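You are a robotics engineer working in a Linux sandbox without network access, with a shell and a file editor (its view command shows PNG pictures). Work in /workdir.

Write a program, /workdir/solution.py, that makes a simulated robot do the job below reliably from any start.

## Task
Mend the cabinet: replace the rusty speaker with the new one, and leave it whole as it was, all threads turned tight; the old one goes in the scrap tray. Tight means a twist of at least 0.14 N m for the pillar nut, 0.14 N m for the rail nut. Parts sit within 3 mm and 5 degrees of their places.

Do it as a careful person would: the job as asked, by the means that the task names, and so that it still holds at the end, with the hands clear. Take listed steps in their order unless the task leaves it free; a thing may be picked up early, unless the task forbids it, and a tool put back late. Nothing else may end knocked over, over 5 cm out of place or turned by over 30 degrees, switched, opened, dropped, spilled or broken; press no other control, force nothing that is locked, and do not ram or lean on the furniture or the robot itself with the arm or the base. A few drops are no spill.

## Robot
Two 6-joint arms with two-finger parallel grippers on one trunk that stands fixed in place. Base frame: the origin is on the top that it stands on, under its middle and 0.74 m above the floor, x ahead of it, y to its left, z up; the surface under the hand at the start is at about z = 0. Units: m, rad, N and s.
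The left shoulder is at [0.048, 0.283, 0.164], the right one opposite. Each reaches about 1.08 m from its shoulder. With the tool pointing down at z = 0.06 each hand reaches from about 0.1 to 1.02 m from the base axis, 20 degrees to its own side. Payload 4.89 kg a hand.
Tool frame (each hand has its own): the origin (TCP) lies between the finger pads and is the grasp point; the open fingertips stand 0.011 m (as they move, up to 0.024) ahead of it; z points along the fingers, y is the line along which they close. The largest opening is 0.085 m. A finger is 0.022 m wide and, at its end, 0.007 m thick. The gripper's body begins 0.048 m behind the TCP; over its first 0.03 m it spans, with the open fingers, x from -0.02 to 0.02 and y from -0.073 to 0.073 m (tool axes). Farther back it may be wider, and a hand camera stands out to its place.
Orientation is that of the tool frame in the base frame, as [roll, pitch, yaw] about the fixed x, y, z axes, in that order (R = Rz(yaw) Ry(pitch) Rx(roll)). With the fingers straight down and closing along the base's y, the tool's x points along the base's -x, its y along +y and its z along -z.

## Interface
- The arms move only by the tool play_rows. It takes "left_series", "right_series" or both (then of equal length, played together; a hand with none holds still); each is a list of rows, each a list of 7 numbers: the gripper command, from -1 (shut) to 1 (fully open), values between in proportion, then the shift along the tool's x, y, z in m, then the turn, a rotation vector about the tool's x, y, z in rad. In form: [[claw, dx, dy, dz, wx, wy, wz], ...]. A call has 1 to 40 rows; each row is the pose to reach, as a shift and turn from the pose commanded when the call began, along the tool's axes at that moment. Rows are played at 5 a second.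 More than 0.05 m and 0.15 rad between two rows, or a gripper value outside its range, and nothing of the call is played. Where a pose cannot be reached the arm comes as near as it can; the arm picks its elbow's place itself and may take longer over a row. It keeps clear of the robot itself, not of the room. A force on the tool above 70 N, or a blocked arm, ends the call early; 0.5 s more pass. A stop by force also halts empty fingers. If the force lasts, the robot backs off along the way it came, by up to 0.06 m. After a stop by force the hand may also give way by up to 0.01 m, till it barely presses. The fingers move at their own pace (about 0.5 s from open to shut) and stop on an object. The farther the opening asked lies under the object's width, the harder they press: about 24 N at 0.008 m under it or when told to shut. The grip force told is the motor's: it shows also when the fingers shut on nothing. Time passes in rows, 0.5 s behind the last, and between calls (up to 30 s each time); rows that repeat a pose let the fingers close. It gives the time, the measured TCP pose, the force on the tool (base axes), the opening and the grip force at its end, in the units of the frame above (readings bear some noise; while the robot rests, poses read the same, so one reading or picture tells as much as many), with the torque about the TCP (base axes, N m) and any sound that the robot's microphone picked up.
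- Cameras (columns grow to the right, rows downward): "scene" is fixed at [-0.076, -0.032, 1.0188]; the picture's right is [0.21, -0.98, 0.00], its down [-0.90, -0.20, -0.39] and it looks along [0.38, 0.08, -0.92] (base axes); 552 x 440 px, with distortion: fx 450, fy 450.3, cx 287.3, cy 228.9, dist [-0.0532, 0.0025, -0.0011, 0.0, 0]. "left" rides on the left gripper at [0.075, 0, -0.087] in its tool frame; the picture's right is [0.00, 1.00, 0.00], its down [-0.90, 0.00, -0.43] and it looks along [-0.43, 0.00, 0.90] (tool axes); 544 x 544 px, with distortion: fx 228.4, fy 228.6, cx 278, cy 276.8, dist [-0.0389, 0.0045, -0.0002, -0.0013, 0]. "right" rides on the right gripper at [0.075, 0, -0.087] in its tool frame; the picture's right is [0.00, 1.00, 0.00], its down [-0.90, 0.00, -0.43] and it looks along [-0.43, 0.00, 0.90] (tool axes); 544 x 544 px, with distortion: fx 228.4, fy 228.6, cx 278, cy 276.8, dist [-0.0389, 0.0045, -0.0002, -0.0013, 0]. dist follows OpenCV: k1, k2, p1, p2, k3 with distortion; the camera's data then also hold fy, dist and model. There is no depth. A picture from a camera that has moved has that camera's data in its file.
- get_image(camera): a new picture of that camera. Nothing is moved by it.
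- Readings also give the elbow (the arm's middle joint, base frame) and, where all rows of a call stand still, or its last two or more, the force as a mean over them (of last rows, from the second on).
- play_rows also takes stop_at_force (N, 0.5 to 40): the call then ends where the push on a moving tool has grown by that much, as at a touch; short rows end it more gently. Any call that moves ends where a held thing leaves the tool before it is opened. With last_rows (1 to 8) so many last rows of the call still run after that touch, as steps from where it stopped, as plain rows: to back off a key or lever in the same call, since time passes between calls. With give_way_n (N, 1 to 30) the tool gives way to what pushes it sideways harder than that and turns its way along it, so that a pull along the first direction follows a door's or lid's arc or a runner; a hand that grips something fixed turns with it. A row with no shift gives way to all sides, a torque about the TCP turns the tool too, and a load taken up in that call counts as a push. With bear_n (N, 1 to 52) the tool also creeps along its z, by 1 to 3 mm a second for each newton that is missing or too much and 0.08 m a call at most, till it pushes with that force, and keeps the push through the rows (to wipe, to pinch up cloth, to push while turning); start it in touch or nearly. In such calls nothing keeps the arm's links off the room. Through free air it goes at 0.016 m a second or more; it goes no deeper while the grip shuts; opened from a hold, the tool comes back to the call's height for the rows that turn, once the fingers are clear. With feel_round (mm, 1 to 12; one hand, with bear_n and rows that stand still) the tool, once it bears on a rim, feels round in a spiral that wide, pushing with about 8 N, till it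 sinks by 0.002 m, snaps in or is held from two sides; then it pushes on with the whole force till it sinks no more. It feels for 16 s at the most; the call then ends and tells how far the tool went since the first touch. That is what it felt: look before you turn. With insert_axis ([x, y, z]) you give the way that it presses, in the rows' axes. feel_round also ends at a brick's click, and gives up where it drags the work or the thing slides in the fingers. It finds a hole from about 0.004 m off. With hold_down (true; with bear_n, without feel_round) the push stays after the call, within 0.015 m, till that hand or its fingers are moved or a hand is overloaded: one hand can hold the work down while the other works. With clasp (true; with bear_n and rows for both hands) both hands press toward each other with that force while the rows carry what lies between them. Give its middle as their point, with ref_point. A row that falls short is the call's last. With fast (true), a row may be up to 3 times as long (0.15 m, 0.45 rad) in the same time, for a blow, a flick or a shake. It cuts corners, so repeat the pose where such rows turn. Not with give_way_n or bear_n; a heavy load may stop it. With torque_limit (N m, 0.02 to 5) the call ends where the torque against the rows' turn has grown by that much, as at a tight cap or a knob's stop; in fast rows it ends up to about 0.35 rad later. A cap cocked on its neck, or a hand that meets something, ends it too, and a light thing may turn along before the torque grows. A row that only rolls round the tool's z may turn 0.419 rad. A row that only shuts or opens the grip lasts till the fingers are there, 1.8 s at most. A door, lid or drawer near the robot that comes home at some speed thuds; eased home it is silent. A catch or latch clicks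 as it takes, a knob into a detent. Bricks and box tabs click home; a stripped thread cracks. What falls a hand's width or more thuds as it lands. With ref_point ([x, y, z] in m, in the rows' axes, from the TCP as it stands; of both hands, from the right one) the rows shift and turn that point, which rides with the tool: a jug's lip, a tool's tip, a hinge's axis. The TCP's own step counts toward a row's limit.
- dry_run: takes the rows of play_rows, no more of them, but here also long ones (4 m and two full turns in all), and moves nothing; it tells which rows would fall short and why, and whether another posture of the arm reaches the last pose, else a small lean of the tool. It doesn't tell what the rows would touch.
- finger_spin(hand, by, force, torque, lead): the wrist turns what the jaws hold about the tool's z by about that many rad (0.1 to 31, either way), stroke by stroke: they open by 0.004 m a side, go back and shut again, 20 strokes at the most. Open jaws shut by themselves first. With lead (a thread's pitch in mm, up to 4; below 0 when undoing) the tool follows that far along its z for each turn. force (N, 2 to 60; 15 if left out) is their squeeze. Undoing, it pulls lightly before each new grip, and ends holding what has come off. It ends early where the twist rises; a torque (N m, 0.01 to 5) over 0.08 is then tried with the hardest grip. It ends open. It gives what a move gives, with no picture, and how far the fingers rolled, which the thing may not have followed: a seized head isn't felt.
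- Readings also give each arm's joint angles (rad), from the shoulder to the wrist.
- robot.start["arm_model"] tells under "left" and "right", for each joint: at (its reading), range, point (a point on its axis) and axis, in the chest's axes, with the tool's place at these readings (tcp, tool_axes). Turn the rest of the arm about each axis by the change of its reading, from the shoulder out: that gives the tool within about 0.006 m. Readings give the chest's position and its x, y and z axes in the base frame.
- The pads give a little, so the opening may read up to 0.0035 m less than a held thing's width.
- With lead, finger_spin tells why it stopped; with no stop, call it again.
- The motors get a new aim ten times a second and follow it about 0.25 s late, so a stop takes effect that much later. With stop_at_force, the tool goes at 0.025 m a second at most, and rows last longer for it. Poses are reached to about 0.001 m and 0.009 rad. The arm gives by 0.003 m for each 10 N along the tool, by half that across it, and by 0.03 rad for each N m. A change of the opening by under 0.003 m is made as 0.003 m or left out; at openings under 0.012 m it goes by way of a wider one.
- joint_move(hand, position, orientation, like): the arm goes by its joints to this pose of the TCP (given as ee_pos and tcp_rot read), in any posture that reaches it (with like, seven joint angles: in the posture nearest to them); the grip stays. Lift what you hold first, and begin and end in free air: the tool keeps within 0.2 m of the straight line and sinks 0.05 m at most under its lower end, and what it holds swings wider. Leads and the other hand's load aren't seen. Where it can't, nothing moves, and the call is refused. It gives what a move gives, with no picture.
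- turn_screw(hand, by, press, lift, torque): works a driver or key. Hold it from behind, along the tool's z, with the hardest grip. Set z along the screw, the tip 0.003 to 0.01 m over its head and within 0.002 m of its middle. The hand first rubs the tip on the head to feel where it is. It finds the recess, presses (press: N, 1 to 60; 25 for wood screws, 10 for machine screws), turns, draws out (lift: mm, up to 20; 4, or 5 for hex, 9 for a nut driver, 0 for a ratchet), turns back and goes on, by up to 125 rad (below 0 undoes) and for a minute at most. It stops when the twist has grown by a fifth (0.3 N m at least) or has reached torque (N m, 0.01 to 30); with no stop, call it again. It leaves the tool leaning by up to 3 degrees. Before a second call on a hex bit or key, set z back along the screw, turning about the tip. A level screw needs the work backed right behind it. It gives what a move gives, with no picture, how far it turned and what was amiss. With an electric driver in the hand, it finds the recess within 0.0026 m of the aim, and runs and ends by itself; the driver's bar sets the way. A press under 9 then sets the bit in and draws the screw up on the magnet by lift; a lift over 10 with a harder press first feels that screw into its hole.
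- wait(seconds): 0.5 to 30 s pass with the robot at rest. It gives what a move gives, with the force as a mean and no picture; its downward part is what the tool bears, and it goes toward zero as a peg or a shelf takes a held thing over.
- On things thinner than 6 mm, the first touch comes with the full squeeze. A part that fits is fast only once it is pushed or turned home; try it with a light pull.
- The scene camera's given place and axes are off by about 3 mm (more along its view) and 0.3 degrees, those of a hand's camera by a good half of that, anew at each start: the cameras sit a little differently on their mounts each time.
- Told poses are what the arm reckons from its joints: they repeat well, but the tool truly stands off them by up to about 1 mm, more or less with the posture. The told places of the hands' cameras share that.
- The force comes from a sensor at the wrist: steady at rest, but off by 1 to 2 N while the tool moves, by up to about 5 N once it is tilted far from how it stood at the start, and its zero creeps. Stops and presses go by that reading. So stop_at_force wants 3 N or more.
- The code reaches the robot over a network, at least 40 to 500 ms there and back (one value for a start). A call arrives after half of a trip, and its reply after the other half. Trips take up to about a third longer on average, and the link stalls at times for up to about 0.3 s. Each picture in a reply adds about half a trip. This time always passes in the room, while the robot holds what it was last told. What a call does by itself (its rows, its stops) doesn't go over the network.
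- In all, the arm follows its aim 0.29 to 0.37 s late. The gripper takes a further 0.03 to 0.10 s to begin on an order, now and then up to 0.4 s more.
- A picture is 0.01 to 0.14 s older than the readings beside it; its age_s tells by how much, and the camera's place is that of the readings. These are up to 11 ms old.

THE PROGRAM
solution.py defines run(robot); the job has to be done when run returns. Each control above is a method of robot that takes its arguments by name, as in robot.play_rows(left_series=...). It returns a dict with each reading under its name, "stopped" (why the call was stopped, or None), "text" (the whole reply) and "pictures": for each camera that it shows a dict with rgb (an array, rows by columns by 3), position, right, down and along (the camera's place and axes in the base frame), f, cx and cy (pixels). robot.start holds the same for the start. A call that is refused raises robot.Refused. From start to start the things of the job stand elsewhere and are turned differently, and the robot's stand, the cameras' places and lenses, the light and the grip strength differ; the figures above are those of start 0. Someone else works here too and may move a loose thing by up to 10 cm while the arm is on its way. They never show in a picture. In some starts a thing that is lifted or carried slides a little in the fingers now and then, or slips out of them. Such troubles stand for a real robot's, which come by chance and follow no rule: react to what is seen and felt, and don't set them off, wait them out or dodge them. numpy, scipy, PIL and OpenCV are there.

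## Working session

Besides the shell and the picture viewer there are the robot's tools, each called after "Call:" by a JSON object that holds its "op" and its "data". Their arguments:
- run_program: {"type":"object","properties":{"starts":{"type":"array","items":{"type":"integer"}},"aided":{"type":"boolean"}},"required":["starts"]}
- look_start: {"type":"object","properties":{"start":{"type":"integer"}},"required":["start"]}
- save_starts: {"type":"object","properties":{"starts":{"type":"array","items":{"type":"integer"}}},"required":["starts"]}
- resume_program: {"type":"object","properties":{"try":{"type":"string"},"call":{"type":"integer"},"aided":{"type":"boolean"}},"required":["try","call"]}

Start 0 reads:
t: 0.0
left_ee_pos: [0.5893, 0.2373, 0.2823]
left_tcp_rot: [3.142, 0.0, 3.142]
left_wrist_force: [0.0, 0.0, 0.0]
left_ft_torque: [0.0, 0.0, 0.0]
left_width: 0.0851
left_gripper_force: 0.1
left_joint angles: [0.091, 0.133, 0.0, 1.593, 1.726, 1.571, 0.091]
left_elbow: [0.1159, 0.4079, 0.5851]
right_ee_pos: [0.5805, -0.2902, 0.274]
right_tcp_rot: [-3.142, -0.002, 3.141]
right_wrist_force: [0.0, 0.0, 0.0]
right_ft_torque: [0.0, 0.0, 0.0]
right_width: 0.0851
right_gripper_force: 0.0
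right_joint angles: [-0.009, 0.08, 0.0, 1.672, 1.752, 1.571, -0.009]
right_elbow: [0.094, -0.4131, 0.5879]
chest position: [-0.0, 0.0001, 0.1639]
chest axes: [[1.0, 0.0, 0.0], [0.0, 1.0, 0.0], [0.0, 0.0, 1.0]]
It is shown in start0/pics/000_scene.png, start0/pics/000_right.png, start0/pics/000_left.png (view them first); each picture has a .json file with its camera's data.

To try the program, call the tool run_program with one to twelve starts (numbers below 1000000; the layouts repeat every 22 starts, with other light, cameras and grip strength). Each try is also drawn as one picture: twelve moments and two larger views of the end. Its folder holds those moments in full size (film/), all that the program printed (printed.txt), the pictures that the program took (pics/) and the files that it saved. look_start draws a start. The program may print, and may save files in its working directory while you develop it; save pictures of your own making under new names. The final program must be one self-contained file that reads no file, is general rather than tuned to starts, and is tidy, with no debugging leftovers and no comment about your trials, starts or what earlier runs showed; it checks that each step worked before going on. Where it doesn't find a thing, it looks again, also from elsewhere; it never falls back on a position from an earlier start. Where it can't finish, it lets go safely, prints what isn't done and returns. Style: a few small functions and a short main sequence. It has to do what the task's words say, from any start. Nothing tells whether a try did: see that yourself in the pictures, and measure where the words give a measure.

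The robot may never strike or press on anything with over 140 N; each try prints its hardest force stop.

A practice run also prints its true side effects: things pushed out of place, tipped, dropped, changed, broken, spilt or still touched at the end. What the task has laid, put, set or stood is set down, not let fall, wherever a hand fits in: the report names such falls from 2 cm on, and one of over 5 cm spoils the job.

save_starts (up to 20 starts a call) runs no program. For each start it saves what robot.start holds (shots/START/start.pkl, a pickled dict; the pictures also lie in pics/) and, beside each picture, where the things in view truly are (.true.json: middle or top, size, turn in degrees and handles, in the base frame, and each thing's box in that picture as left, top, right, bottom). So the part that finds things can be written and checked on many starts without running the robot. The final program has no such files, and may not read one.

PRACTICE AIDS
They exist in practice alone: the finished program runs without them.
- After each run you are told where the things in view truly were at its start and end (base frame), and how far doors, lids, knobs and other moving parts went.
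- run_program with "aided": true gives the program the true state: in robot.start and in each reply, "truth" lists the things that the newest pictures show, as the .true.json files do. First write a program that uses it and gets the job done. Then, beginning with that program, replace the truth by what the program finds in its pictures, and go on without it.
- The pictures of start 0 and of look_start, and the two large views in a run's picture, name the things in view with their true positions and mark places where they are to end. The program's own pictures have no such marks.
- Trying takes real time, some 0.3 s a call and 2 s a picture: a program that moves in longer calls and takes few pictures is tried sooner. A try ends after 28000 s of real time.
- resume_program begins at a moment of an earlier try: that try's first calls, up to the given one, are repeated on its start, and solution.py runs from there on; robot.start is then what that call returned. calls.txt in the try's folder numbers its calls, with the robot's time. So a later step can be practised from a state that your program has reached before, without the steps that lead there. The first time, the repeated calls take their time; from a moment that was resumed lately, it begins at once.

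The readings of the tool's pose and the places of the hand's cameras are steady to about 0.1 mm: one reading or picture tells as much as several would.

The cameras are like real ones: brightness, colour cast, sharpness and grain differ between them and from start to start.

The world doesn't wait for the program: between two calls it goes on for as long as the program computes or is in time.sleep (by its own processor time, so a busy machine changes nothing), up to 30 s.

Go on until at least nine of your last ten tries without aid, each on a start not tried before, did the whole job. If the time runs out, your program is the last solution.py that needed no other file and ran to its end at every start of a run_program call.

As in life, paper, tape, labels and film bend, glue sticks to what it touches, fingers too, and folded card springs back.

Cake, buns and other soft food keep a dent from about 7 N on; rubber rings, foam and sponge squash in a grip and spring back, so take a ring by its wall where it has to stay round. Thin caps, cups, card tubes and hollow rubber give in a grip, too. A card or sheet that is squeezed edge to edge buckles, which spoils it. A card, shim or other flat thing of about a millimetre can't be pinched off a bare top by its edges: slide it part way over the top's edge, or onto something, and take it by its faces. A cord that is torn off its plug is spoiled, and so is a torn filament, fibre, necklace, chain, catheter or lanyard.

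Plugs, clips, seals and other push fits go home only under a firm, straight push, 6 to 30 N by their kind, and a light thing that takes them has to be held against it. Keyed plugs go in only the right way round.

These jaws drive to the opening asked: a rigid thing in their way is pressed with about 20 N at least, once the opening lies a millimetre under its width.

```bash
cd /workdir; ls -laR . | head -50; cat start0/pics/*.json; nproc; free -g; python3 -V
```

```text
.:
total 16
drwxr-xr-x  4 agent agent 4096 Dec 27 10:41 .
drwxr-xr-x 22 root  root  4096 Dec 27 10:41 ..
drwxr-xr-x  2 agent agent 4096 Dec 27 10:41 pics
drwxr-xr-x  3 agent agent 4096 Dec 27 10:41 start0

./pics:
total 8
drwxr-xr-x 2 agent agent 4096 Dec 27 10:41 .
drwxr-xr-x 4 agent agent 4096 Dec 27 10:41 ..

./start0:
total 12
drwxr-xr-x 3 agent agent 4096 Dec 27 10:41 .
drwxr-xr-x 4 agent agent 4096 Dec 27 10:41 ..
drwxr-xr-x 2 agent agent 4096 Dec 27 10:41 pics

./start0/pics:
total 1092
drwxr-xr-x 2 agent agent   4096 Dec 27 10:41 .
drwxr-xr-x 3 agent agent   4096 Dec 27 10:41 ..
-rw-r--r-- 1 agent agent    272 Jan  1  1970 000_left.json
-rw-r--r-- 1 agent agent 399683 Jan  1  1970 000_left.png
-rw-r--r-- 1 agent agent    276 Jan  1  1970 000_right.json
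-rw-r--r-- 1 agent agent 346329 Jan  1  1970 000_right.png
-rw-r--r-- 1 agent agent    273 Jan  1  1970 000_scene.json
-rw-r--r-- 1 agent agent 345760 Jan  1  1970 000_scene.png
{"position": [0.5136, 0.2374, 0.3699], "right": [-0.0014, 1.0, 0.0016], "down": [0.903, 0.0005, 0.4296], "along": [0.4296, 0.002, -0.903], "f": 228.4, "cx": 278.0, "cy": 276.8, "fy": 228.6, "dist": [-0.0389, 0.0045, -0.0002, -0.0013, 0], "model": "radial", "age_s": 0.079}{"position": [0.5057, -0.2904, 0.3622], "right": [-0.0015, 1.0, 0.0012], "down": [0.9034, 0.0008, 0.4287], "along": [0.4287, 0.0017, -0.9034], "f": 228.4, "cx": 278.0, "cy": 276.8, "fy": 228.6, "dist": [-0.0389, 0.0045, -0.0002, -0.0013, 0], "model": "radial", "age_s": 0.072}{"position": [-0.076, -0.032, 1.0188], "right": [0.215, -0.9766, 0.0], "down": [-0.8979, -0.1977, -0.3934], "along": [0.3842, 0.0846, -0.9194], "f": 450.0, "cx": 287.3, "cy": 228.9, "fy": 450.3, "dist": [-0.0532, 0.0025, -0.0011, 0.0, 0], "model": "radial", "age_s": 0.068}2
               total        used        free      shared  buff/cache   available
Mem:               3           0           3           0           0           3
Swap:              0           0           0
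Python 3.13.15
```

View /workdir/start0/pics/000_scene.png

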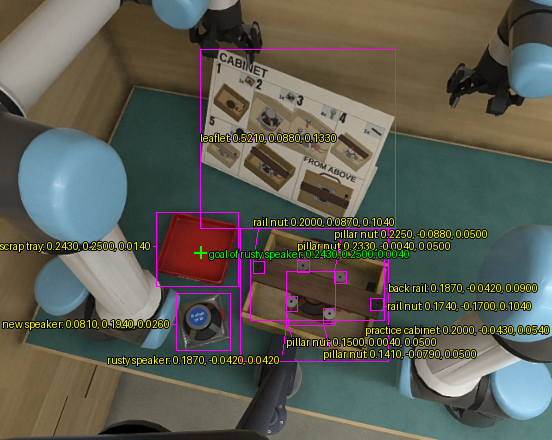

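View /workdir/start0/pics/000_right.png

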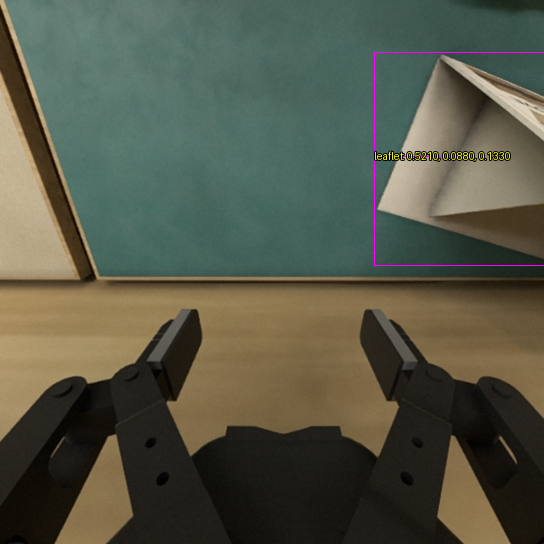

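View /workdir/start0/pics/000_left.png

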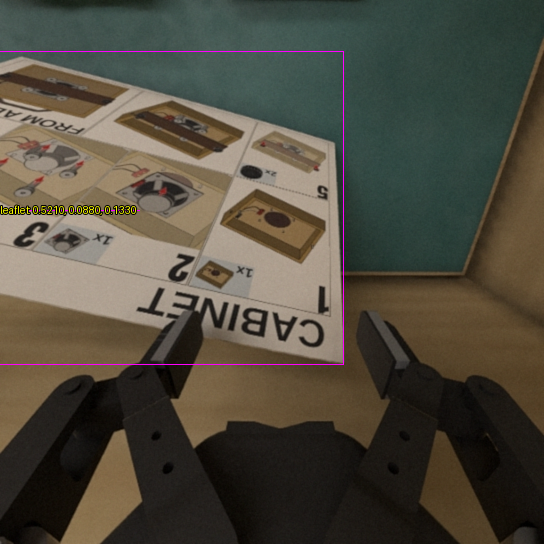

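Call:
{"op": "save_starts", "data": {"starts": [0,1,2,3,4,5,6,7,8,9,10,11,12,13,14,15,16,17,18,19]}}

```text
shots/0: start.pkl, pics/000_scene.true.json, pics/000_right.true.json, pics/000_left.true.json
shots/1: start.pkl, pics/000_scene.true.json, pics/000_right.true.json, pics/000_left.true.json
shots/2: start.pkl, pics/000_scene.true.json, pics/000_right.true.json, pics/000_left.true.json
shots/3: start.pkl, pics/000_scene.true.json, pics/000_right.true.json, pics/000_left.true.json
shots/4: start.pkl, pics/000_scene.true.json, pics/000_right.true.json, pics/000_left.true.json
shots/5: start.pkl, pics/000_scene.true.json, pics/000_right.true.json, pics/000_left.true.json
shots/6: start.pkl, pics/000_scene.true.json, pics/000_right.true.json, pics/000_left.true.json
shots/7: start.pkl, pics/000_scene.true.json, pics/000_right.true.json, pics/000_left.true.json
shots/8: start.pkl, pics/000_scene.true.json, pics/000_right.true.json, pics/000_left.true.json
shots/9: start.pkl, pics/000_scene.true.json, pics/000_right.true.json, pics/000_left.true.json
shots/10: start.pkl, pics/000_scene.true.json, pics/000_right.true.json, pics/000_left.true.json
shots/11: start.pkl, pics/000_scene.true.json, pics/000_right.true.json, pics/000_left.true.json
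shots/12: start.pkl, pics/000_scene.true.json, pics/000_right.true.json, pics/000_left.true.json
shots/13: start.pkl, pics/000_scene.true.json, pics/000_right.true.json, pics/000_left.true.json
shots/14: start.pkl, pics/000_scene.true.json, pics/000_right.true.json, pics/000_left.true.json
shots/15: start.pkl, pics/000_scene.true.json, pics/000_right.true.json, pics/000_left.true.json
shots/16: start.pkl, pics/000_scene.true.json, pics/000_right.true.json, pics/000_left.true.json
shots/17: start.pkl, pics/000_scene.true.json, pics/000_right.true.json, pics/000_left.true.json
shots/18: start.pkl, pics/000_scene.true.json, pics/000_right.true.json, pics/000_left.true.json
shots/19: start.pkl, pics/000_scene.true.json, pics/000_right.true.json, pics/000_left.true.json
```

Call:
{"op": "save_starts", "data": {"starts": [20,21]}}

```text
shots/20: start.pkl, pics/000_scene.true.json, pics/000_right.true.json, pics/000_left.true.json
shots/21: start.pkl, pics/000_scene.true.json, pics/000_right.true.json, pics/000_left.true.json
```

```bash
cd /workdir; ls -R shots/0; cat shots/0/pics/000_scene.true.json; echo; python3 -c "
import pickle,numpy as np
s=pickle.load(open('shots/0/start.pkl','rb'))
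for k,v in s.items():
    if k=='pictures':
        for c,p in v.items(): print(c,{a:(b if a!='rgb' else b.shape) for a,b in p.items()})
    else: print(k,':',v)
"; pip list 2>/dev/null
```

```text
shots/0:
pics
start.pkl

shots/0/pics:
000_left.json
000_left.png
000_left.true.json
000_right.json
000_right.png
000_right.true.json
000_scene.json
000_scene.png
000_scene.true.json
{"time_s": 0.0, "things": [{"name": "practice cabinet", "centre": [0.2, -0.043, 0.054], "size": [0.27, 0.235, 0.107], "yaw": -96.0, "tilt": 0, "foot_top_z": [0.0, 0.107], "box": [240, 228, 388, 361]}, {"name": "new speaker", "centre": [0.081, 0.194, 0.026], "size": [0.104, 0.104, 0.052], "yaw": -62.0, "tilt": 0, "foot_top_z": [0.0, 0.052], "box": [176, 293, 230, 350]}, {"name": "back rail", "centre": [0.187, -0.042, 0.09], "size": [0.278, 0.052, 0.012], "yaw": -96.0, "tilt": 0, "foot_top_z": [0.084, 0.096], "box": [250, 257, 384, 320]}, {"name": "pillar nut", "centre": [0.15, 0.004, 0.05], "size": [0.022, 0.022, 0.062], "yaw": -96.0, "tilt": 0, "foot_top_z": [0.019, 0.081], "box": [286, 296, 297, 311]}, {"name": "pillar nut", "centre": [0.233, -0.004, 0.05], "size": [0.022, 0.022, 0.062], "yaw": -96.0, "tilt": 0, "foot_top_z": [0.019, 0.081], "box": [297, 260, 309, 272]}, {"name": "pillar nut", "centre": [0.141, -0.079, 0.05], "size": [0.022, 0.022, 0.062], "yaw": -96.0, "tilt": 0, "foot_top_z": [0.019, 0.081], "box": [323, 308, 335, 323]}, {"name": "pillar nut", "centre": [0.225, -0.088, 0.05], "size": [0.022, 0.022, 0.062], "yaw": -96.0, "tilt": 0, "foot_top_z": [0.019, 0.081], "box": [334, 271, 346, 283]}, {"name": "rail nut", "centre": [0.2, 0.087, 0.104], "size": [0.022, 0.022, 0.017], "yaw": -96.0, "tilt": 0, "foot_top_z": [0.096, 0.113], "box": [253, 261, 264, 273]}, {"name": "rail nut", "centre":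 [0.174, -0.17, 0.104], "size": [0.022, 0.022, 0.017], "yaw": -96.0, "tilt": 0, "foot_top_z": [0.096, 0.113], "box": [370, 298, 383, 310]}, {"name": "rusty speaker", "centre": [0.187, -0.042, 0.042], "size": [0.104, 0.104, 0.052], "yaw": -96.0, "tilt": 0, "foot_top_z": [0.016, 0.068], "box": [286, 271, 335, 325]}, {"name": "scrap tray", "top": [0.243, 0.25, 0.004], "size": [0.148, 0.138], "yaw": -90.0}, {"name": "leaflet", "centre": [0.521, 0.088, 0.133], "size": [0.42, 0.193, 0.265], "yaw": -104.0, "tilt": 0, "foot_top_z": [0.0, 0.265], "box": [200, 49, 395, 228]}, {"name": "scrap tray", "centre": [0.243, 0.25, 0.014], "size": [0.16, 0.15, 0.028], "yaw": -90.0, "tilt": 0, "foot_top_z": [0.0, 0.028], "box": [156, 212, 238, 286]}]}
stopped : None
text : t: 0.0
left_ee_pos: [0.5893, 0.2373, 0.2823]
left_tcp_rot: [3.142, 0.0, 3.142]
left_wrist_force: [0.0, 0.0, 0.0]
left_ft_torque: [0.0, 0.0, 0.0]
left_width: 0.0851
left_gripper_force: 0.1
left_joint angles: [0.091, 0.133, 0.0, 1.593, 1.726, 1.571, 0.091]
left_elbow: [0.1159, 0.4079, 0.5851]
right_ee_pos: [0.5805, -0.2902, 0.274]
right_tcp_rot: [-3.142, -0.002, 3.141]
right_wrist_force: [0.0, 0.0, 0.0]
right_ft_torque: [0.0, 0.0, 0.0]
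right_width: 0.0851
right_gripper_force: 0.0
right_joint angles: [-0.009, 0.08, 0.0, 1.672, 1.752, 1.571, -0.009]
right_elbow: [0.094, -0.4131, 0.5879]
chest position: [-0.0, 0.0001, 0.1639]
chest axes: [[1.0, 0.0, 0.0], [0.0, 1.0, 0.0], [0.0, 0.0, 1.0]]
t : 0.0
left_ee_pos : [0.5893, 0.2373, 0.2823]
left_tcp_rot : [3.142, 0.0, 3.142]
left_wrist_force : [0.0, 0.0, 0.0]
left_ft_torque : [0.0, 0.0, 0.0]
left_width : 0.0851
left_gripper_force : 0.1
left_joint angles : [0.091, 0.133, 0.0, 1.593, 1.726, 1.571, 0.091]
left_elbow : [0.1159, 0.4079, 0.5851]
right_ee_pos : [0.5805, -0.2902, 0.274]
right_tcp_rot : [-3.142, -0.002, 3.141]
right_wrist_force : [0.0, 0.0, 0.0]
right_ft_torque : [0.0, 0.0, 0.0]
right_width : 0.0851
right_gripper_force : 0.0
right_joint angles : [-0.009, 0.08, 0.0, 1.672, 1.752, 1.571, -0.009]
right_elbow : [0.094, -0.4131, 0.5879]
chest position : [-0.0, 0.0001, 0.1639]
chest axes : [[1.0, 0.0, 0.0], [0.0, 1.0, 0.0], [0.0, 0.0, 1.0]]
scene {'position': array([-0.076 , -0.032 ,  1.0188]), 'right': array([ 0.215 , -0.9766,  0.    ]), 'down': array([-0.8979, -0.1977, -0.3934]), 'along': array([ 0.3842,  0.0846, -0.9194]), 'f': 450.0, 'cx': 287.3, 'cy': 228.9, 'fy': 450.3, 'dist': array([-0.0532,  0.0025, -0.0011,  0.    ,  0.    ]), 'model': 'radial', 'age_s': 0.068, 'rgb': (440, 552, 3)}
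right {'position': array([ 0.5057, -0.2904,  0.3622]), 'right': array([-0.0015,  1.    ,  0.0012]), 'down': array([9.034e-01, 8.000e-04, 4.287e-01]), 'along': array([ 0.4287,  0.0017, -0.9034]), 'f': 228.4, 'cx': 278.0, 'cy': 276.8, 'fy': 228.6, 'dist': array([-0.0389,  0.0045, -0.0002, -0.0013,  0.    ]), 'model': 'radial', 'age_s': 0.072, 'rgb': (544, 544, 3)}
left {'position': array([0.5136, 0.2374, 0.3699]), 'right': array([-0.0014,  1.    ,  0.0016]), 'down': array([9.030e-01, 5.000e-04, 4.296e-01]), 'along': array([ 0.4296,  0.002 , -0.903 ]), 'f': 228.4, 'cx': 278.0, 'cy': 276.8, 'fy': 228.6, 'dist': array([-0.0389,  0.0045, -0.0002, -0.0013,  0.    ]), 'model': 'radial', 'age_s': 0.079, 'rgb': (544, 544, 3)}
arm_model : {'left': {'at': [0.09058, 0.13352, 0.0, 1.59314, 1.72631, 1.57045, 0.09058], 'range': [[-2.96706, 2.96706], [-1.65806, 1.95477], [0.0, 0.0], [0.03491, 2.86234], [-1.15192, 4.76475], [-2.96706, 2.96706], [-3.05433, 3.05433]], 'point': [[0.06, 0.42, 0.0], [0.0475, 0.2826, 0.0], [0.0475, 0.2826, 0.0], [0.1157, 0.4079, 0.4213], [0.5013, 0.3728, 0.3604], [0.4898, 0.2464, 0.3604], [0.5894, 0.2373, 0.2604]], 'axis': [[0.0, 0.0, -1.0], [0.0905, 0.9959, 0.0], [0.0, 0.0, 0.0], [0.0905, 0.9959, 0.0], [-0.0905, -0.9959, 0.0], [0.9959, -0.0905, -0.0004], [0.0004, 0.0003, 1.0]], 'slides': [False, False, False, False, False, False, False], 'tcp': [0.5893, 0.2372, 0.1183], 'tool_axes': [[-1.0, 0.0, 0.0004], [0.0, 1.0, -0.0003], [-0.0004, -0.0003, -1.0]]}, 'right': {'at': [-0.00803, 0.08098, 0.0, 1.67272, 1.75196, 1.57149, -0.00855], 'range': [[-2.96706, 2.96706], [-1.65806, 1.95477], [0.0, 0.0], [0.03491, 2.86234], [-1.15192, 4.76475], [-2.96706, 2.96706], [-3.05433, 3.05433]], 'point': [[0.06, -0.42, 0.0], [0.0611, -0.282, 0.0], [0.0611, -0.282, 0.0], [0.0944, -0.4133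, 0.4236], [0.4799, -0.4164, 0.3524], [0.4809, -0.2894, 0.3524], [0.5807, -0.2903, 0.2522]], 'axis': [[0.0, 0.0, 1.0], [0.0081, 1.0, 0.0], [0.0, 0.0, 0.0], [0.0081, 1.0, 0.0], [-0.0081, -1.0, 0.0], [-1.0, 0.0081, 0.0016], [-0.0016, -0.0007, -1.0]], 'slides': [False, False, False, False, False, False, False], 'tcp': [0.5805, -0.2904, 0.1102], 'tool_axes': [[-1.0, -0.0006, 0.0016], [-0.0006, 1.0, -0.0007], [-0.0016, -0.0007, -1.0]]}}
```

```bash
cd /workdir; mkdir -p tmp; python3 -c "
import pickle,json,numpy as np
from PIL import Image
ims=[]
for i in range(22):
    s=pickle.load(open(f'shots/{i}/start.pkl','rb'))
    ims.append(s['pictures']['scene']['rgb'])
    t=json.load(open(f'shots/{i}/pics/000_scene.true.json'))['things']
    print(i, s['left_ee_pos'], s['right_ee_pos'], s['chest position'], s['pictures']['scene']['position'], s['pictures']['scene']['f'], s['pictures']['scene']['rgb'].shape, s['pictures']['left']['rgb'].shape, s['pictures']['left']['f'])
    for x in t:
        if 'centre' in x and x['name']!='pillar nut' and x['name']!='rail nut': print('     ',x['name'],x['centre'],x['size'],x['yaw'])
    print('     ',[ (x['name'],x['centre'],x['size'][2]) for x in t if 'nut' in x['name']])
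for k in range(0,22,6):
    g=ims[k:k+6]
    W=max(i.shape[1] for i in g);H=max(i.shape[0] for i in g)
    o=np.zeros((2*H,3*W,3),np.uint8)
    for j,im in enumerate(g): o[(j//3)*H:(j//3)*H+im.shape[0],(j%3)*W:(j%3)*W+im.shape[1]]=im
    Image.fromarray(o).save(f'tmp/g{k}.png')
"
```

```text
0 [0.5893, 0.2373, 0.2823] [0.5805, -0.2902, 0.274] [-0.0, 0.0001, 0.1639] [-0.076  -0.032   1.0188] 450.0 (440, 552, 3) (544, 544, 3) 228.4
      practice cabinet [0.2, -0.043, 0.054] [0.27, 0.235, 0.107] -96.0
      new speaker [0.081, 0.194, 0.026] [0.104, 0.104, 0.052] -62.0
      back rail [0.187, -0.042, 0.09] [0.278, 0.052, 0.012] -96.0
      rusty speaker [0.187, -0.042, 0.042] [0.104, 0.104, 0.052] -96.0
      leaflet [0.521, 0.088, 0.133] [0.42, 0.193, 0.265] -104.0
      scrap tray [0.243, 0.25, 0.014] [0.16, 0.15, 0.028] -90.0
      [('pillar nut', [0.15, 0.004, 0.05], 0.062), ('pillar nut', [0.233, -0.004, 0.05], 0.062), ('pillar nut', [0.141, -0.079, 0.05], 0.062), ('pillar nut', [0.225, -0.088, 0.05], 0.062), ('rail nut', [0.2, 0.087, 0.104], 0.017), ('rail nut', [0.174, -0.17, 0.104], 0.017)]
1 [0.5964, 0.277, 0.3094] [0.4965, -0.2605, 0.357] [0.0001, 0.0001, 0.1639] [-0.0692 -0.0117  0.9904] 426.8 (440, 552, 3) (544, 544, 3) 228.4
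      practice cabinet [0.217, -0.028, 0.054] [0.27, 0.235, 0.107] -92.0
      new speaker [0.045, 0.22, 0.026] [0.104, 0.104, 0.052] -102.0
      back rail [0.204, -0.028, 0.09] [0.278, 0.052, 0.012] -92.0
      rusty speaker [0.204, -0.028, 0.042] [0.104, 0.104, 0.052] -92.0
      leaflet [0.517, -0.096, 0.133] [0.42, 0.193, 0.265] -89.0
      [('pillar nut', [0.164, 0.016, 0.05], 0.062), ('pillar nut', [0.248, 0.012, 0.05], 0.062), ('pillar nut', [0.161, -0.068, 0.05], 0.062), ('pillar nut', [0.245, -0.072, 0.05], 0.062), ('rail nut', [0.21, 0.101, 0.104], 0.017), ('rail nut', [0.199, -0.157, 0.104], 0.017)]
2 [0.5118, 0.2295, 0.3663] [0.4928, -0.2679, 0.3343] [0.0, 0.0, 0.1641] [-0.0088 -0.0659  1.0261] 412.8 (440, 552, 3) (544, 544, 3) 228.4
      practice cabinet [0.198, -0.034, 0.054] [0.27, 0.235, 0.107] -88.0
      new speaker [0.05, 0.221, 0.026] [0.104, 0.104, 0.052] -101.0
      back rail [0.185, -0.034, 0.09] [0.278, 0.052, 0.012] -88.0
      rusty speaker [0.185, -0.034, 0.042] [0.104, 0.104, 0.052] -88.0
      leaflet [0.519, 0.016, 0.133] [0.42, 0.193, 0.265] -76.0
      scrap tray [0.243, 0.25, 0.014] [0.16, 0.15, 0.028] -90.0
      [('pillar nut', [0.142, 0.006, 0.05], 0.062), ('pillar nut', [0.226, 0.009, 0.05], 0.062), ('pillar nut', [0.145, -0.078, 0.05], 0.062), ('pillar nut', [0.229, -0.075, 0.05], 0.062), ('rail nut', [0.18, 0.095, 0.104], 0.017), ('rail nut', [0.191, -0.163, 0.104], 0.017)]
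3 [0.5203, 0.2097, 0.3394] [0.5567, -0.2297, 0.2969] [0.0001, -0.0002, 0.1641] [ 0.017  -0.1197  1.0069] 435.4 (440, 552, 3) (544, 544, 3) 228.4
      practice cabinet [0.231, -0.025, 0.054] [0.27, 0.235, 0.107] -72.0
      new speaker [0.045, 0.247, 0.026] [0.104, 0.104, 0.052] -67.0
      back rail [0.219, -0.028, 0.09] [0.278, 0.052, 0.012] -72.0
      rusty speaker [0.219, -0.028, 0.042] [0.104, 0.104, 0.052] -72.0
      leaflet [0.516, -0.032, 0.133] [0.42, 0.193, 0.265] -86.0
      scrap tray [0.243, 0.25, 0.014] [0.16, 0.15, 0.028] -90.0
      [('pillar nut', [0.166, -0.002, 0.05], 0.062), ('pillar nut', [0.245, 0.025, 0.05], 0.062), ('pillar nut', [0.192, -0.082, 0.05], 0.062), ('pillar nut', [0.272, -0.055, 0.05], 0.062), ('rail nut', [0.178, 0.094, 0.104], 0.017), ('rail nut', [0.259, -0.151, 0.104], 0.017)]
4 [0.5995, 0.1726, 0.2788] [0.4473, -0.1597, 0.2689] [0.0, -0.0001, 0.1641] [-0.0215  0.0505  0.9692] 423.8 (440, 552, 3) (544, 544, 3) 228.4
      practice cabinet [0.227, -0.027, 0.054] [0.27, 0.235, 0.107] -91.0
      new speaker [0.05, 0.222, 0.026] [0.104, 0.104, 0.052] -77.0
      back rail [0.214, -0.027, 0.09] [0.278, 0.052, 0.012] -91.0
      rusty speaker [0.214, -0.027, 0.042] [0.104, 0.104, 0.052] -91.0
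      leaflet [0.468, 0.008, 0.133] [0.42, 0.193, 0.265] -91.0
      [('pillar nut', [0.173, 0.016, 0.05], 0.062), ('pillar nut', [0.257, 0.014, 0.05], 0.062), ('pillar nut', [0.171, -0.068, 0.05], 0.062), ('pillar nut', [0.255, -0.069, 0.05], 0.062), ('rail nut', [0.216, 0.102, 0.104], 0.017), ('rail nut', [0.211, -0.156, 0.104], 0.017)]
5 [0.5221, 0.2053, 0.2757] [0.4804, -0.2904, 0.3483] [0.0001, -0.0002, 0.1639] [-0.1063  0.008   0.837 ] 320.4 (440, 552, 3) (544, 544, 3) 228.4
      practice cabinet [0.209, -0.035, 0.054] [0.27, 0.235, 0.107] -93.0
      new speaker [0.058, 0.183, 0.026] [0.104, 0.104, 0.052] -101.0
      back rail [0.196, -0.034, 0.09] [0.278, 0.052, 0.012] -93.0
      rusty speaker [0.196, -0.034, 0.042] [0.104, 0.104, 0.052] -93.0
      leaflet [0.497, -0.09, 0.133] [0.42, 0.193, 0.265] -101.0
      scrap tray [0.243, 0.25, 0.014] [0.16, 0.15, 0.028] -90.0
      [('pillar nut', [0.156, 0.01, 0.05], 0.062), ('pillar nut', [0.24, 0.006, 0.05], 0.062), ('pillar nut', [0.152, -0.074, 0.05], 0.062), ('pillar nut', [0.236, -0.078, 0.05], 0.062), ('rail nut', [0.203, 0.095, 0.104], 0.017), ('rail nut', [0.19, -0.163, 0.104], 0.017)]
6 [0.6126, 0.2664, 0.351] [0.6035, -0.2259, 0.3132] [0.0, 0.0, 0.164] [ 0.1793 -0.8259  0.3307] 573.9 (440, 552, 3) (544, 544, 3) 228.4
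      practice cabinet [0.226, -0.001, 0.054] [0.27, 0.235, 0.107] -88.0
      new speaker [0.024, 0.232, 0.026] [0.104, 0.104, 0.052] -77.0
      back rail [0.214, -0.001, 0.09] [0.278, 0.052, 0.012] -88.0
      rusty speaker [0.214, -0.001, 0.042] [0.104, 0.104, 0.052] -88.0
      leaflet [0.496, -0.061, 0.133] [0.42, 0.193, 0.265] -82.0
      [('pillar nut', [0.17, 0.039, 0.05], 0.062), ('pillar nut', [0.254, 0.042, 0.05], 0.062), ('pillar nut', [0.174, -0.045, 0.05], 0.062), ('pillar nut', [0.258, -0.042, 0.05], 0.062), ('rail nut', [0.208, 0.127, 0.104], 0.017), ('rail nut', [0.219, -0.13, 0.104], 0.017)]
7 [0.4634, 0.1041, 0.3708] [0.463, -0.3163, 0.3747] [0.0, -0.0, 0.164] [-0.0742  0.0795  1.0416] 463.2 (440, 552, 3) (544, 544, 3) 228.4
      practice cabinet [0.213, -0.043, 0.054] [0.27, 0.235, 0.107] -85.0
      new speaker [0.071, 0.224, 0.026] [0.104, 0.104, 0.052] -101.0
      back rail [0.201, -0.044, 0.09] [0.278, 0.052, 0.012] -85.0
      rusty speaker [0.201, -0.044, 0.042] [0.104, 0.104, 0.052] -85.0
      leaflet [0.512, -0.081, 0.133] [0.42, 0.193, 0.265] -84.0
      scrap tray [0.243, 0.25, 0.014] [0.16, 0.15, 0.028] -90.0
      [('pillar nut', [0.156, -0.006, 0.05], 0.062), ('pillar nut', [0.239, 0.001, 0.05], 0.062), ('pillar nut', [0.162, -0.09, 0.05], 0.062), ('pillar nut', [0.246, -0.083, 0.05], 0.062), ('rail nut', [0.19, 0.084, 0.104], 0.017), ('rail nut', [0.211, -0.173, 0.104], 0.017)]
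8 [0.5436, 0.1388, 0.3501] [0.5948, -0.458, 0.2961] [-0.0, -0.0002, 0.164] [-0.0986 -0.0011  0.8425] 263.9 (440, 552, 3) (544, 544, 3) 228.4
      practice cabinet [0.192, -0.064, 0.054] [0.27, 0.235, 0.107] -87.0
      new speaker [0.06, 0.161, 0.026] [0.104, 0.104, 0.052] -79.0
      back rail [0.18, -0.065, 0.09] [0.278, 0.052, 0.012] -87.0
      rusty speaker [0.18, -0.065, 0.042] [0.104, 0.104, 0.052] -87.0
      leaflet [0.461, -0.054, 0.133] [0.42, 0.193, 0.265] -89.0
      [('pillar nut', [0.136, -0.025, 0.05], 0.062), ('pillar nut', [0.22, -0.021, 0.05], 0.062), ('pillar nut', [0.14, -0.108, 0.05], 0.062), ('pillar nut', [0.224, -0.105, 0.05], 0.062), ('rail nut', [0.174, 0.064, 0.104], 0.017), ('rail nut', [0.186, -0.193, 0.104], 0.017)]
9 [0.5019, 0.2505, 0.32] [0.5289, -0.1869, 0.3572] [-0.0001, -0.0, 0.1639] [-0.1072  0.0173  0.8379] 297.0 (440, 552, 3) (544, 544, 3) 228.4
      practice cabinet [0.207, -0.024, 0.054] [0.27, 0.235, 0.107] -79.0
      new speaker [0.034, 0.246, 0.026] [0.104, 0.104, 0.052] -77.0
      back rail [0.195, -0.026, 0.09] [0.278, 0.052, 0.012] -79.0
      rusty speaker [0.195, -0.026, 0.042] [0.104, 0.104, 0.052] -79.0
      leaflet [0.536, -0.149, 0.133] [0.42, 0.193, 0.265] -86.0
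      scrap tray [0.243, 0.25, 0.014] [0.16, 0.15, 0.028] -90.0
      [('pillar nut', [0.146, 0.007, 0.05], 0.062), ('pillar nut', [0.228, 0.023, 0.05], 0.062), ('pillar nut', [0.162, -0.076, 0.05], 0.062), ('pillar nut', [0.244, -0.059, 0.05], 0.062), ('rail nut', [0.17, 0.1, 0.104], 0.017), ('rail nut', [0.22, -0.153, 0.104], 0.017)]
10 [0.5248, 0.1989, 0.3049] [0.4872, -0.2778, 0.3754] [-0.0002, 0.0002, 0.164] [-0.0811  0.0802  1.0007] 441.9 (440, 552, 3) (544, 544, 3) 228.4
      practice cabinet [0.235, -0.028, 0.054] [0.27, 0.235, 0.107] -109.0
      new speaker [0.067, 0.231, 0.026] [0.104, 0.104, 0.052] -72.0
      back rail [0.223, -0.024, 0.09] [0.278, 0.052, 0.012] -109.0
      rusty speaker [0.223, -0.024, 0.042] [0.104, 0.104, 0.052] -109.0
      leaflet [0.515, 0.032, 0.133] [0.42, 0.193, 0.265] -89.0
      scrap tray [0.243, 0.25, 0.014] [0.16, 0.15, 0.028] -90.0
      [('pillar nut', [0.197, 0.029, 0.05], 0.062), ('pillar nut', [0.277, 0.002, 0.05], 0.062), ('pillar nut', [0.17, -0.05, 0.05], 0.062), ('pillar nut', [0.249, -0.078, 0.05], 0.062), ('rail nut', [0.266, 0.098, 0.104], 0.017), ('rail nut', [0.181, -0.146, 0.104], 0.017)]
11 [0.5351, 0.1694, 0.2887] [0.5872, -0.2963, 0.305] [-0.0, 0.0001, 0.164] [-0.0312  0.072   1.0506] 434.2 (440, 552, 3) (544, 544, 3) 228.4
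      practice cabinet [0.207, -0.043, 0.054] [0.27, 0.235, 0.107] -101.0
      new speaker [0.06, 0.194, 0.026] [0.104, 0.104, 0.052] -69.0
      back rail [0.195, -0.041, 0.09] [0.278, 0.052, 0.012] -101.0
      rusty speaker [0.195, -0.041, 0.042] [0.104, 0.104, 0.052] -101.0
      leaflet [0.504, -0.068, 0.133] [0.42, 0.193, 0.265] -92.0
      scrap tray [0.243, 0.25, 0.014] [0.16, 0.15, 0.028] -90.0
      [('pillar nut', [0.161, 0.008, 0.05], 0.062), ('pillar nut', [0.244, -0.008, 0.05], 0.062), ('pillar nut', [0.145, -0.074, 0.05], 0.062), ('pillar nut', [0.228, -0.09, 0.05], 0.062), ('rail nut', [0.219, 0.086, 0.104], 0.017), ('rail nut', [0.17, -0.167, 0.104], 0.017)]
12 [0.5059, 0.243, 0.2924] [0.5152, -0.2237, 0.2882] [0.0, 0.0002, 0.164] [-0.0186  0.1049  0.9998] 462.7 (440, 552, 3) (544, 544, 3) 228.4
      practice cabinet [0.223, -0.008, 0.054] [0.27, 0.235, 0.107] -87.0
      new speaker [0.047, 0.23, 0.026] [0.104, 0.104, 0.052] -86.0
      back rail [0.21, -0.009, 0.09] [0.278, 0.052, 0.012] -87.0
      rusty speaker [0.21, -0.009, 0.042] [0.104, 0.104, 0.052] -87.0
      leaflet [0.53, 0.04, 0.133] [0.42, 0.193, 0.265] -100.0
      scrap tray [0.243, 0.25, 0.014] [0.16, 0.15, 0.028] -90.0
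      [('pillar nut', [0.166, 0.031, 0.05], 0.062), ('pillar nut', [0.25, 0.035, 0.05], 0.062), ('pillar nut', [0.17, -0.053, 0.05], 0.062), ('pillar nut', [0.254, -0.048, 0.05], 0.062), ('rail nut', [0.203, 0.12, 0.104], 0.017), ('rail nut', [0.217, -0.138, 0.104], 0.017)]
13 [0.5481, 0.2832, 0.2768] [0.634, -0.1996, 0.2685] [-0.0001, -0.0002, 0.1642] [ 0.0029 -0.1213  1.0124] 418.0 (440, 552, 3) (544, 544, 3) 228.4
      practice cabinet [0.197, -0.017, 0.054] [0.27, 0.235, 0.107] -81.0
      new speaker [0.064, 0.208, 0.026] [0.104, 0.104, 0.052] -91.0
      back rail [0.185, -0.019, 0.09] [0.278, 0.052, 0.012] -81.0
      rusty speaker [0.185, -0.019, 0.042] [0.104, 0.104, 0.052] -81.0
      leaflet [0.526, -0.059, 0.133] [0.42, 0.193, 0.265] -80.0
      scrap tray [0.243, 0.25, 0.014] [0.16, 0.15, 0.028] -90.0
      [('pillar nut', [0.137, 0.016, 0.05], 0.062), ('pillar nut', [0.22, 0.029, 0.05], 0.062), ('pillar nut', [0.15, -0.067, 0.05], 0.062), ('pillar nut', [0.233, -0.054, 0.05], 0.062), ('rail nut', [0.165, 0.108, 0.104], 0.017), ('rail nut', [0.205, -0.146, 0.104], 0.017)]
14 [0.5724, 0.167, 0.2904] [0.5375, -0.2698, 0.307] [0.0001, 0.0001, 0.164] [0.0402 0.0461 1.044 ] 422.1 (440, 552, 3) (544, 544, 3) 228.4
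      practice cabinet [0.187, -0.048, 0.054] [0.27, 0.235, 0.107] -91.0
      new speaker [0.059, 0.238, 0.026] [0.104, 0.104, 0.052] -44.0
      back rail [0.174, -0.047, 0.09] [0.278, 0.052, 0.012] -91.0
      rusty speaker [0.174, -0.047, 0.042] [0.104, 0.104, 0.052] -91.0
      leaflet [0.549, -0.137, 0.133] [0.42, 0.193, 0.265] -94.0
      scrap tray [0.243, 0.25, 0.014] [0.16, 0.15, 0.028] -90.0
      [('pillar nut', [0.133, -0.005, 0.05], 0.062), ('pillar nut', [0.217, -0.006, 0.05], 0.062), ('pillar nut', [0.132, -0.089, 0.05], 0.062), ('pillar nut', [0.216, -0.09, 0.05], 0.062), ('rail nut', [0.176, 0.082, 0.104], 0.017), ('rail nut', [0.173, -0.176, 0.104], 0.017)]
15 [0.4606, 0.1148, 0.2665] [0.5962, -0.261, 0.3664] [0.0, -0.0001, 0.1639] [ 0.2074 -0.8174  0.5294] 427.7 (440, 552, 3) (544, 544, 3) 228.4
      practice cabinet [0.217, -0.032, 0.054] [0.27, 0.235, 0.107] -97.0
      new speaker [0.029, 0.207, 0.026] [0.104, 0.104, 0.052] -87.0
      back rail [0.204, -0.031, 0.09] [0.278, 0.052, 0.012] -97.0
      rusty speaker [0.204, -0.031, 0.042] [0.104, 0.104, 0.052] -97.0
      leaflet [0.512, -0.075, 0.133] [0.42, 0.193, 0.265] -77.0
      scrap tray [0.243, 0.25, 0.014] [0.16, 0.15, 0.028] -90.0
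      [('pillar nut', [0.167, 0.016, 0.05], 0.062), ('pillar nut', [0.251, 0.006, 0.05], 0.062), ('pillar nut', [0.157, -0.067, 0.05], 0.062), ('pillar nut', [0.241, -0.077, 0.05], 0.062), ('rail nut', [0.219, 0.097, 0.104], 0.017), ('rail nut', [0.188, -0.159, 0.104], 0.017)]
16 [0.5518, 0.1044, 0.3186] [0.5383, -0.3179, 0.2691] [0.0, -0.0, 0.1639] [-0.0946 -0.0583  1.0137] 456.0 (440, 552, 3) (544, 544, 3) 228.4
      practice cabinet [0.201, -0.047, 0.054] [0.27, 0.235, 0.107] -89.0
      new speaker [0.07, 0.19, 0.026] [0.104, 0.104, 0.052] -99.0
      back rail [0.188, -0.047, 0.09] [0.278, 0.052, 0.012] -89.0
      rusty speaker [0.188, -0.047, 0.042] [0.104, 0.104, 0.052] -89.0
      leaflet [0.548, 0.067, 0.133] [0.42, 0.193, 0.265] -92.0
      [('pillar nut', [0.145, -0.006, 0.05], 0.062), ('pillar nut', [0.229, -0.004, 0.05], 0.062), ('pillar nut', [0.147, -0.09, 0.05], 0.062), ('pillar nut', [0.231, -0.088, 0.05], 0.062), ('rail nut', [0.185, 0.082, 0.104], 0.017), ('rail nut', [0.191, -0.176, 0.104], 0.017)]
17 [0.5363, 0.1652, 0.2945] [0.574, -0.4312, 0.2942] [0.0001, -0.0001, 0.1641] [-0.1843  0.2852  0.9642] 414.8 (440, 552, 3) (544, 544, 3) 228.4
      practice cabinet [0.204, -0.055, 0.054] [0.27, 0.235, 0.107] -97.0
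      new speaker [0.063, 0.197, 0.026] [0.104, 0.104, 0.052] -78.0
      back rail [0.192, -0.054, 0.09] [0.278, 0.052, 0.012] -97.0
      rusty speaker [0.192, -0.054, 0.042] [0.104, 0.104, 0.052] -97.0
      leaflet [0.548, -0.001, 0.133] [0.42, 0.193, 0.265] -84.0
      scrap tray [0.243, 0.25, 0.014] [0.16, 0.15, 0.028] -90.0
      [('pillar nut', [0.155, -0.007, 0.05], 0.062), ('pillar nut', [0.238, -0.017, 0.05], 0.062), ('pillar nut', [0.145, -0.09, 0.05], 0.062), ('pillar nut', [0.228, -0.1, 0.05], 0.062), ('rail nut', [0.207, 0.074, 0.104], 0.017), ('rail nut', [0.176, -0.182, 0.104], 0.017)]
18 [0.5071, 0.24, 0.2801] [0.5013, -0.2521, 0.3529] [0.0001, 0.0, 0.1639] [-0.0396 -0.055   1.0274] 469.1 (440, 552, 3) (544, 544, 3) 228.4
      practice cabinet [0.204, -0.012, 0.054] [0.27, 0.235, 0.107] -92.0
      new speaker [0.072, 0.261, 0.026] [0.104, 0.104, 0.052] -92.0
      back rail [0.191, -0.012, 0.09] [0.278, 0.052, 0.012] -92.0
      rusty speaker [0.191, -0.012, 0.042] [0.104, 0.104, 0.052] -92.0
      leaflet [0.539, -0.083, 0.133] [0.42, 0.193, 0.265] -87.0
      scrap tray [0.243, 0.25, 0.014] [0.16, 0.15, 0.028] -90.0
      [('pillar nut', [0.151, 0.032, 0.05], 0.062), ('pillar nut', [0.235, 0.029, 0.05], 0.062), ('pillar nut', [0.148, -0.052, 0.05], 0.062), ('pillar nut', [0.231, -0.055, 0.05], 0.062), ('rail nut', [0.196, 0.117, 0.104], 0.017), ('rail nut', [0.186, -0.14, 0.104], 0.017)]
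19 [0.4508, 0.1486, 0.2672] [0.5323, -0.1777, 0.2962] [-0.0, -0.0, 0.1639] [-0.0406 -0.8729  0.8645] 572.4 (440, 552, 3) (544, 544, 3) 228.4
      practice cabinet [0.225, -0.016, 0.054] [0.27, 0.235, 0.107] -91.0
      new speaker [0.029, 0.23, 0.026] [0.104, 0.104, 0.052] -86.0
      back rail [0.212, -0.015, 0.09] [0.278, 0.052, 0.012] -91.0
      rusty speaker [0.212, -0.015, 0.042] [0.104, 0.104, 0.052] -91.0
      leaflet [0.5, -0.026, 0.133] [0.42, 0.193, 0.265] -79.0
      scrap tray [0.243, 0.25, 0.014] [0.16, 0.15, 0.028] -90.0
      [('pillar nut', [0.171, 0.027, 0.05], 0.062), ('pillar nut', [0.255, 0.026, 0.05], 0.062), ('pillar nut', [0.169, -0.057, 0.05], 0.062), ('pillar nut', [0.253, -0.058, 0.05], 0.062), ('rail nut', [0.214, 0.114, 0.104], 0.017), ('rail nut', [0.21, -0.144, 0.104], 0.017)]
20 [0.5413, 0.1478, 0.3173] [0.5011, -0.2523, 0.2782] [-0.0, -0.0, 0.1639] [ 0.0101 -0.1633  0.9803] 474.3 (440, 552, 3) (544, 544, 3) 228.4
      practice cabinet [0.218, -0.036, 0.054] [0.27, 0.235, 0.107] -81.0
      new speaker [0.061, 0.23, 0.026] [0.104, 0.104, 0.052] -56.0
      back rail [0.205, -0.038, 0.09] [0.278, 0.052, 0.012] -81.0
      rusty speaker [0.205, -0.038, 0.042] [0.104, 0.104, 0.052] -81.0
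      leaflet [0.524, -0.114, 0.133] [0.42, 0.193, 0.265] -96.0
      scrap tray [0.243, 0.25, 0.014] [0.16, 0.15, 0.028] -90.0
      [('pillar nut', [0.157, -0.003, 0.05], 0.062), ('pillar nut', [0.24, 0.01, 0.05], 0.062), ('pillar nut', [0.17, -0.086, 0.05], 0.062), ('pillar nut', [0.253, -0.073, 0.05], 0.062), ('rail nut', [0.185, 0.09, 0.104], 0.017), ('rail nut', [0.225, -0.165, 0.104], 0.017)]
21 [0.5251, 0.1962, 0.3732] [0.6086, -0.2817, 0.3289] [-0.0002, -0.0001, 0.164] [0.014  0.0038 1.0616] 421.5 (440, 552, 3) (544, 544, 3) 228.4
      practice cabinet [0.228, -0.035, 0.054] [0.27, 0.235, 0.107] -109.0
      new speaker [0.063, 0.245, 0.026] [0.104, 0.104, 0.052] -102.0
      back rail [0.216, -0.031, 0.09] [0.278, 0.052, 0.012] -109.0
      rusty speaker [0.216, -0.031, 0.042] [0.104, 0.104, 0.052] -109.0
      leaflet [0.526, -0.079, 0.133] [0.42, 0.193, 0.265] -96.0
      [('pillar nut', [0.191, 0.023, 0.05], 0.062), ('pillar nut', [0.27, -0.005, 0.05], 0.062), ('pillar nut', [0.163, -0.057, 0.05], 0.062), ('pillar nut', [0.242, -0.084, 0.05], 0.062), ('rail nut', [0.259, 0.091, 0.104], 0.017), ('rail nut', [0.174, -0.153, 0.104], 0.017)]
```

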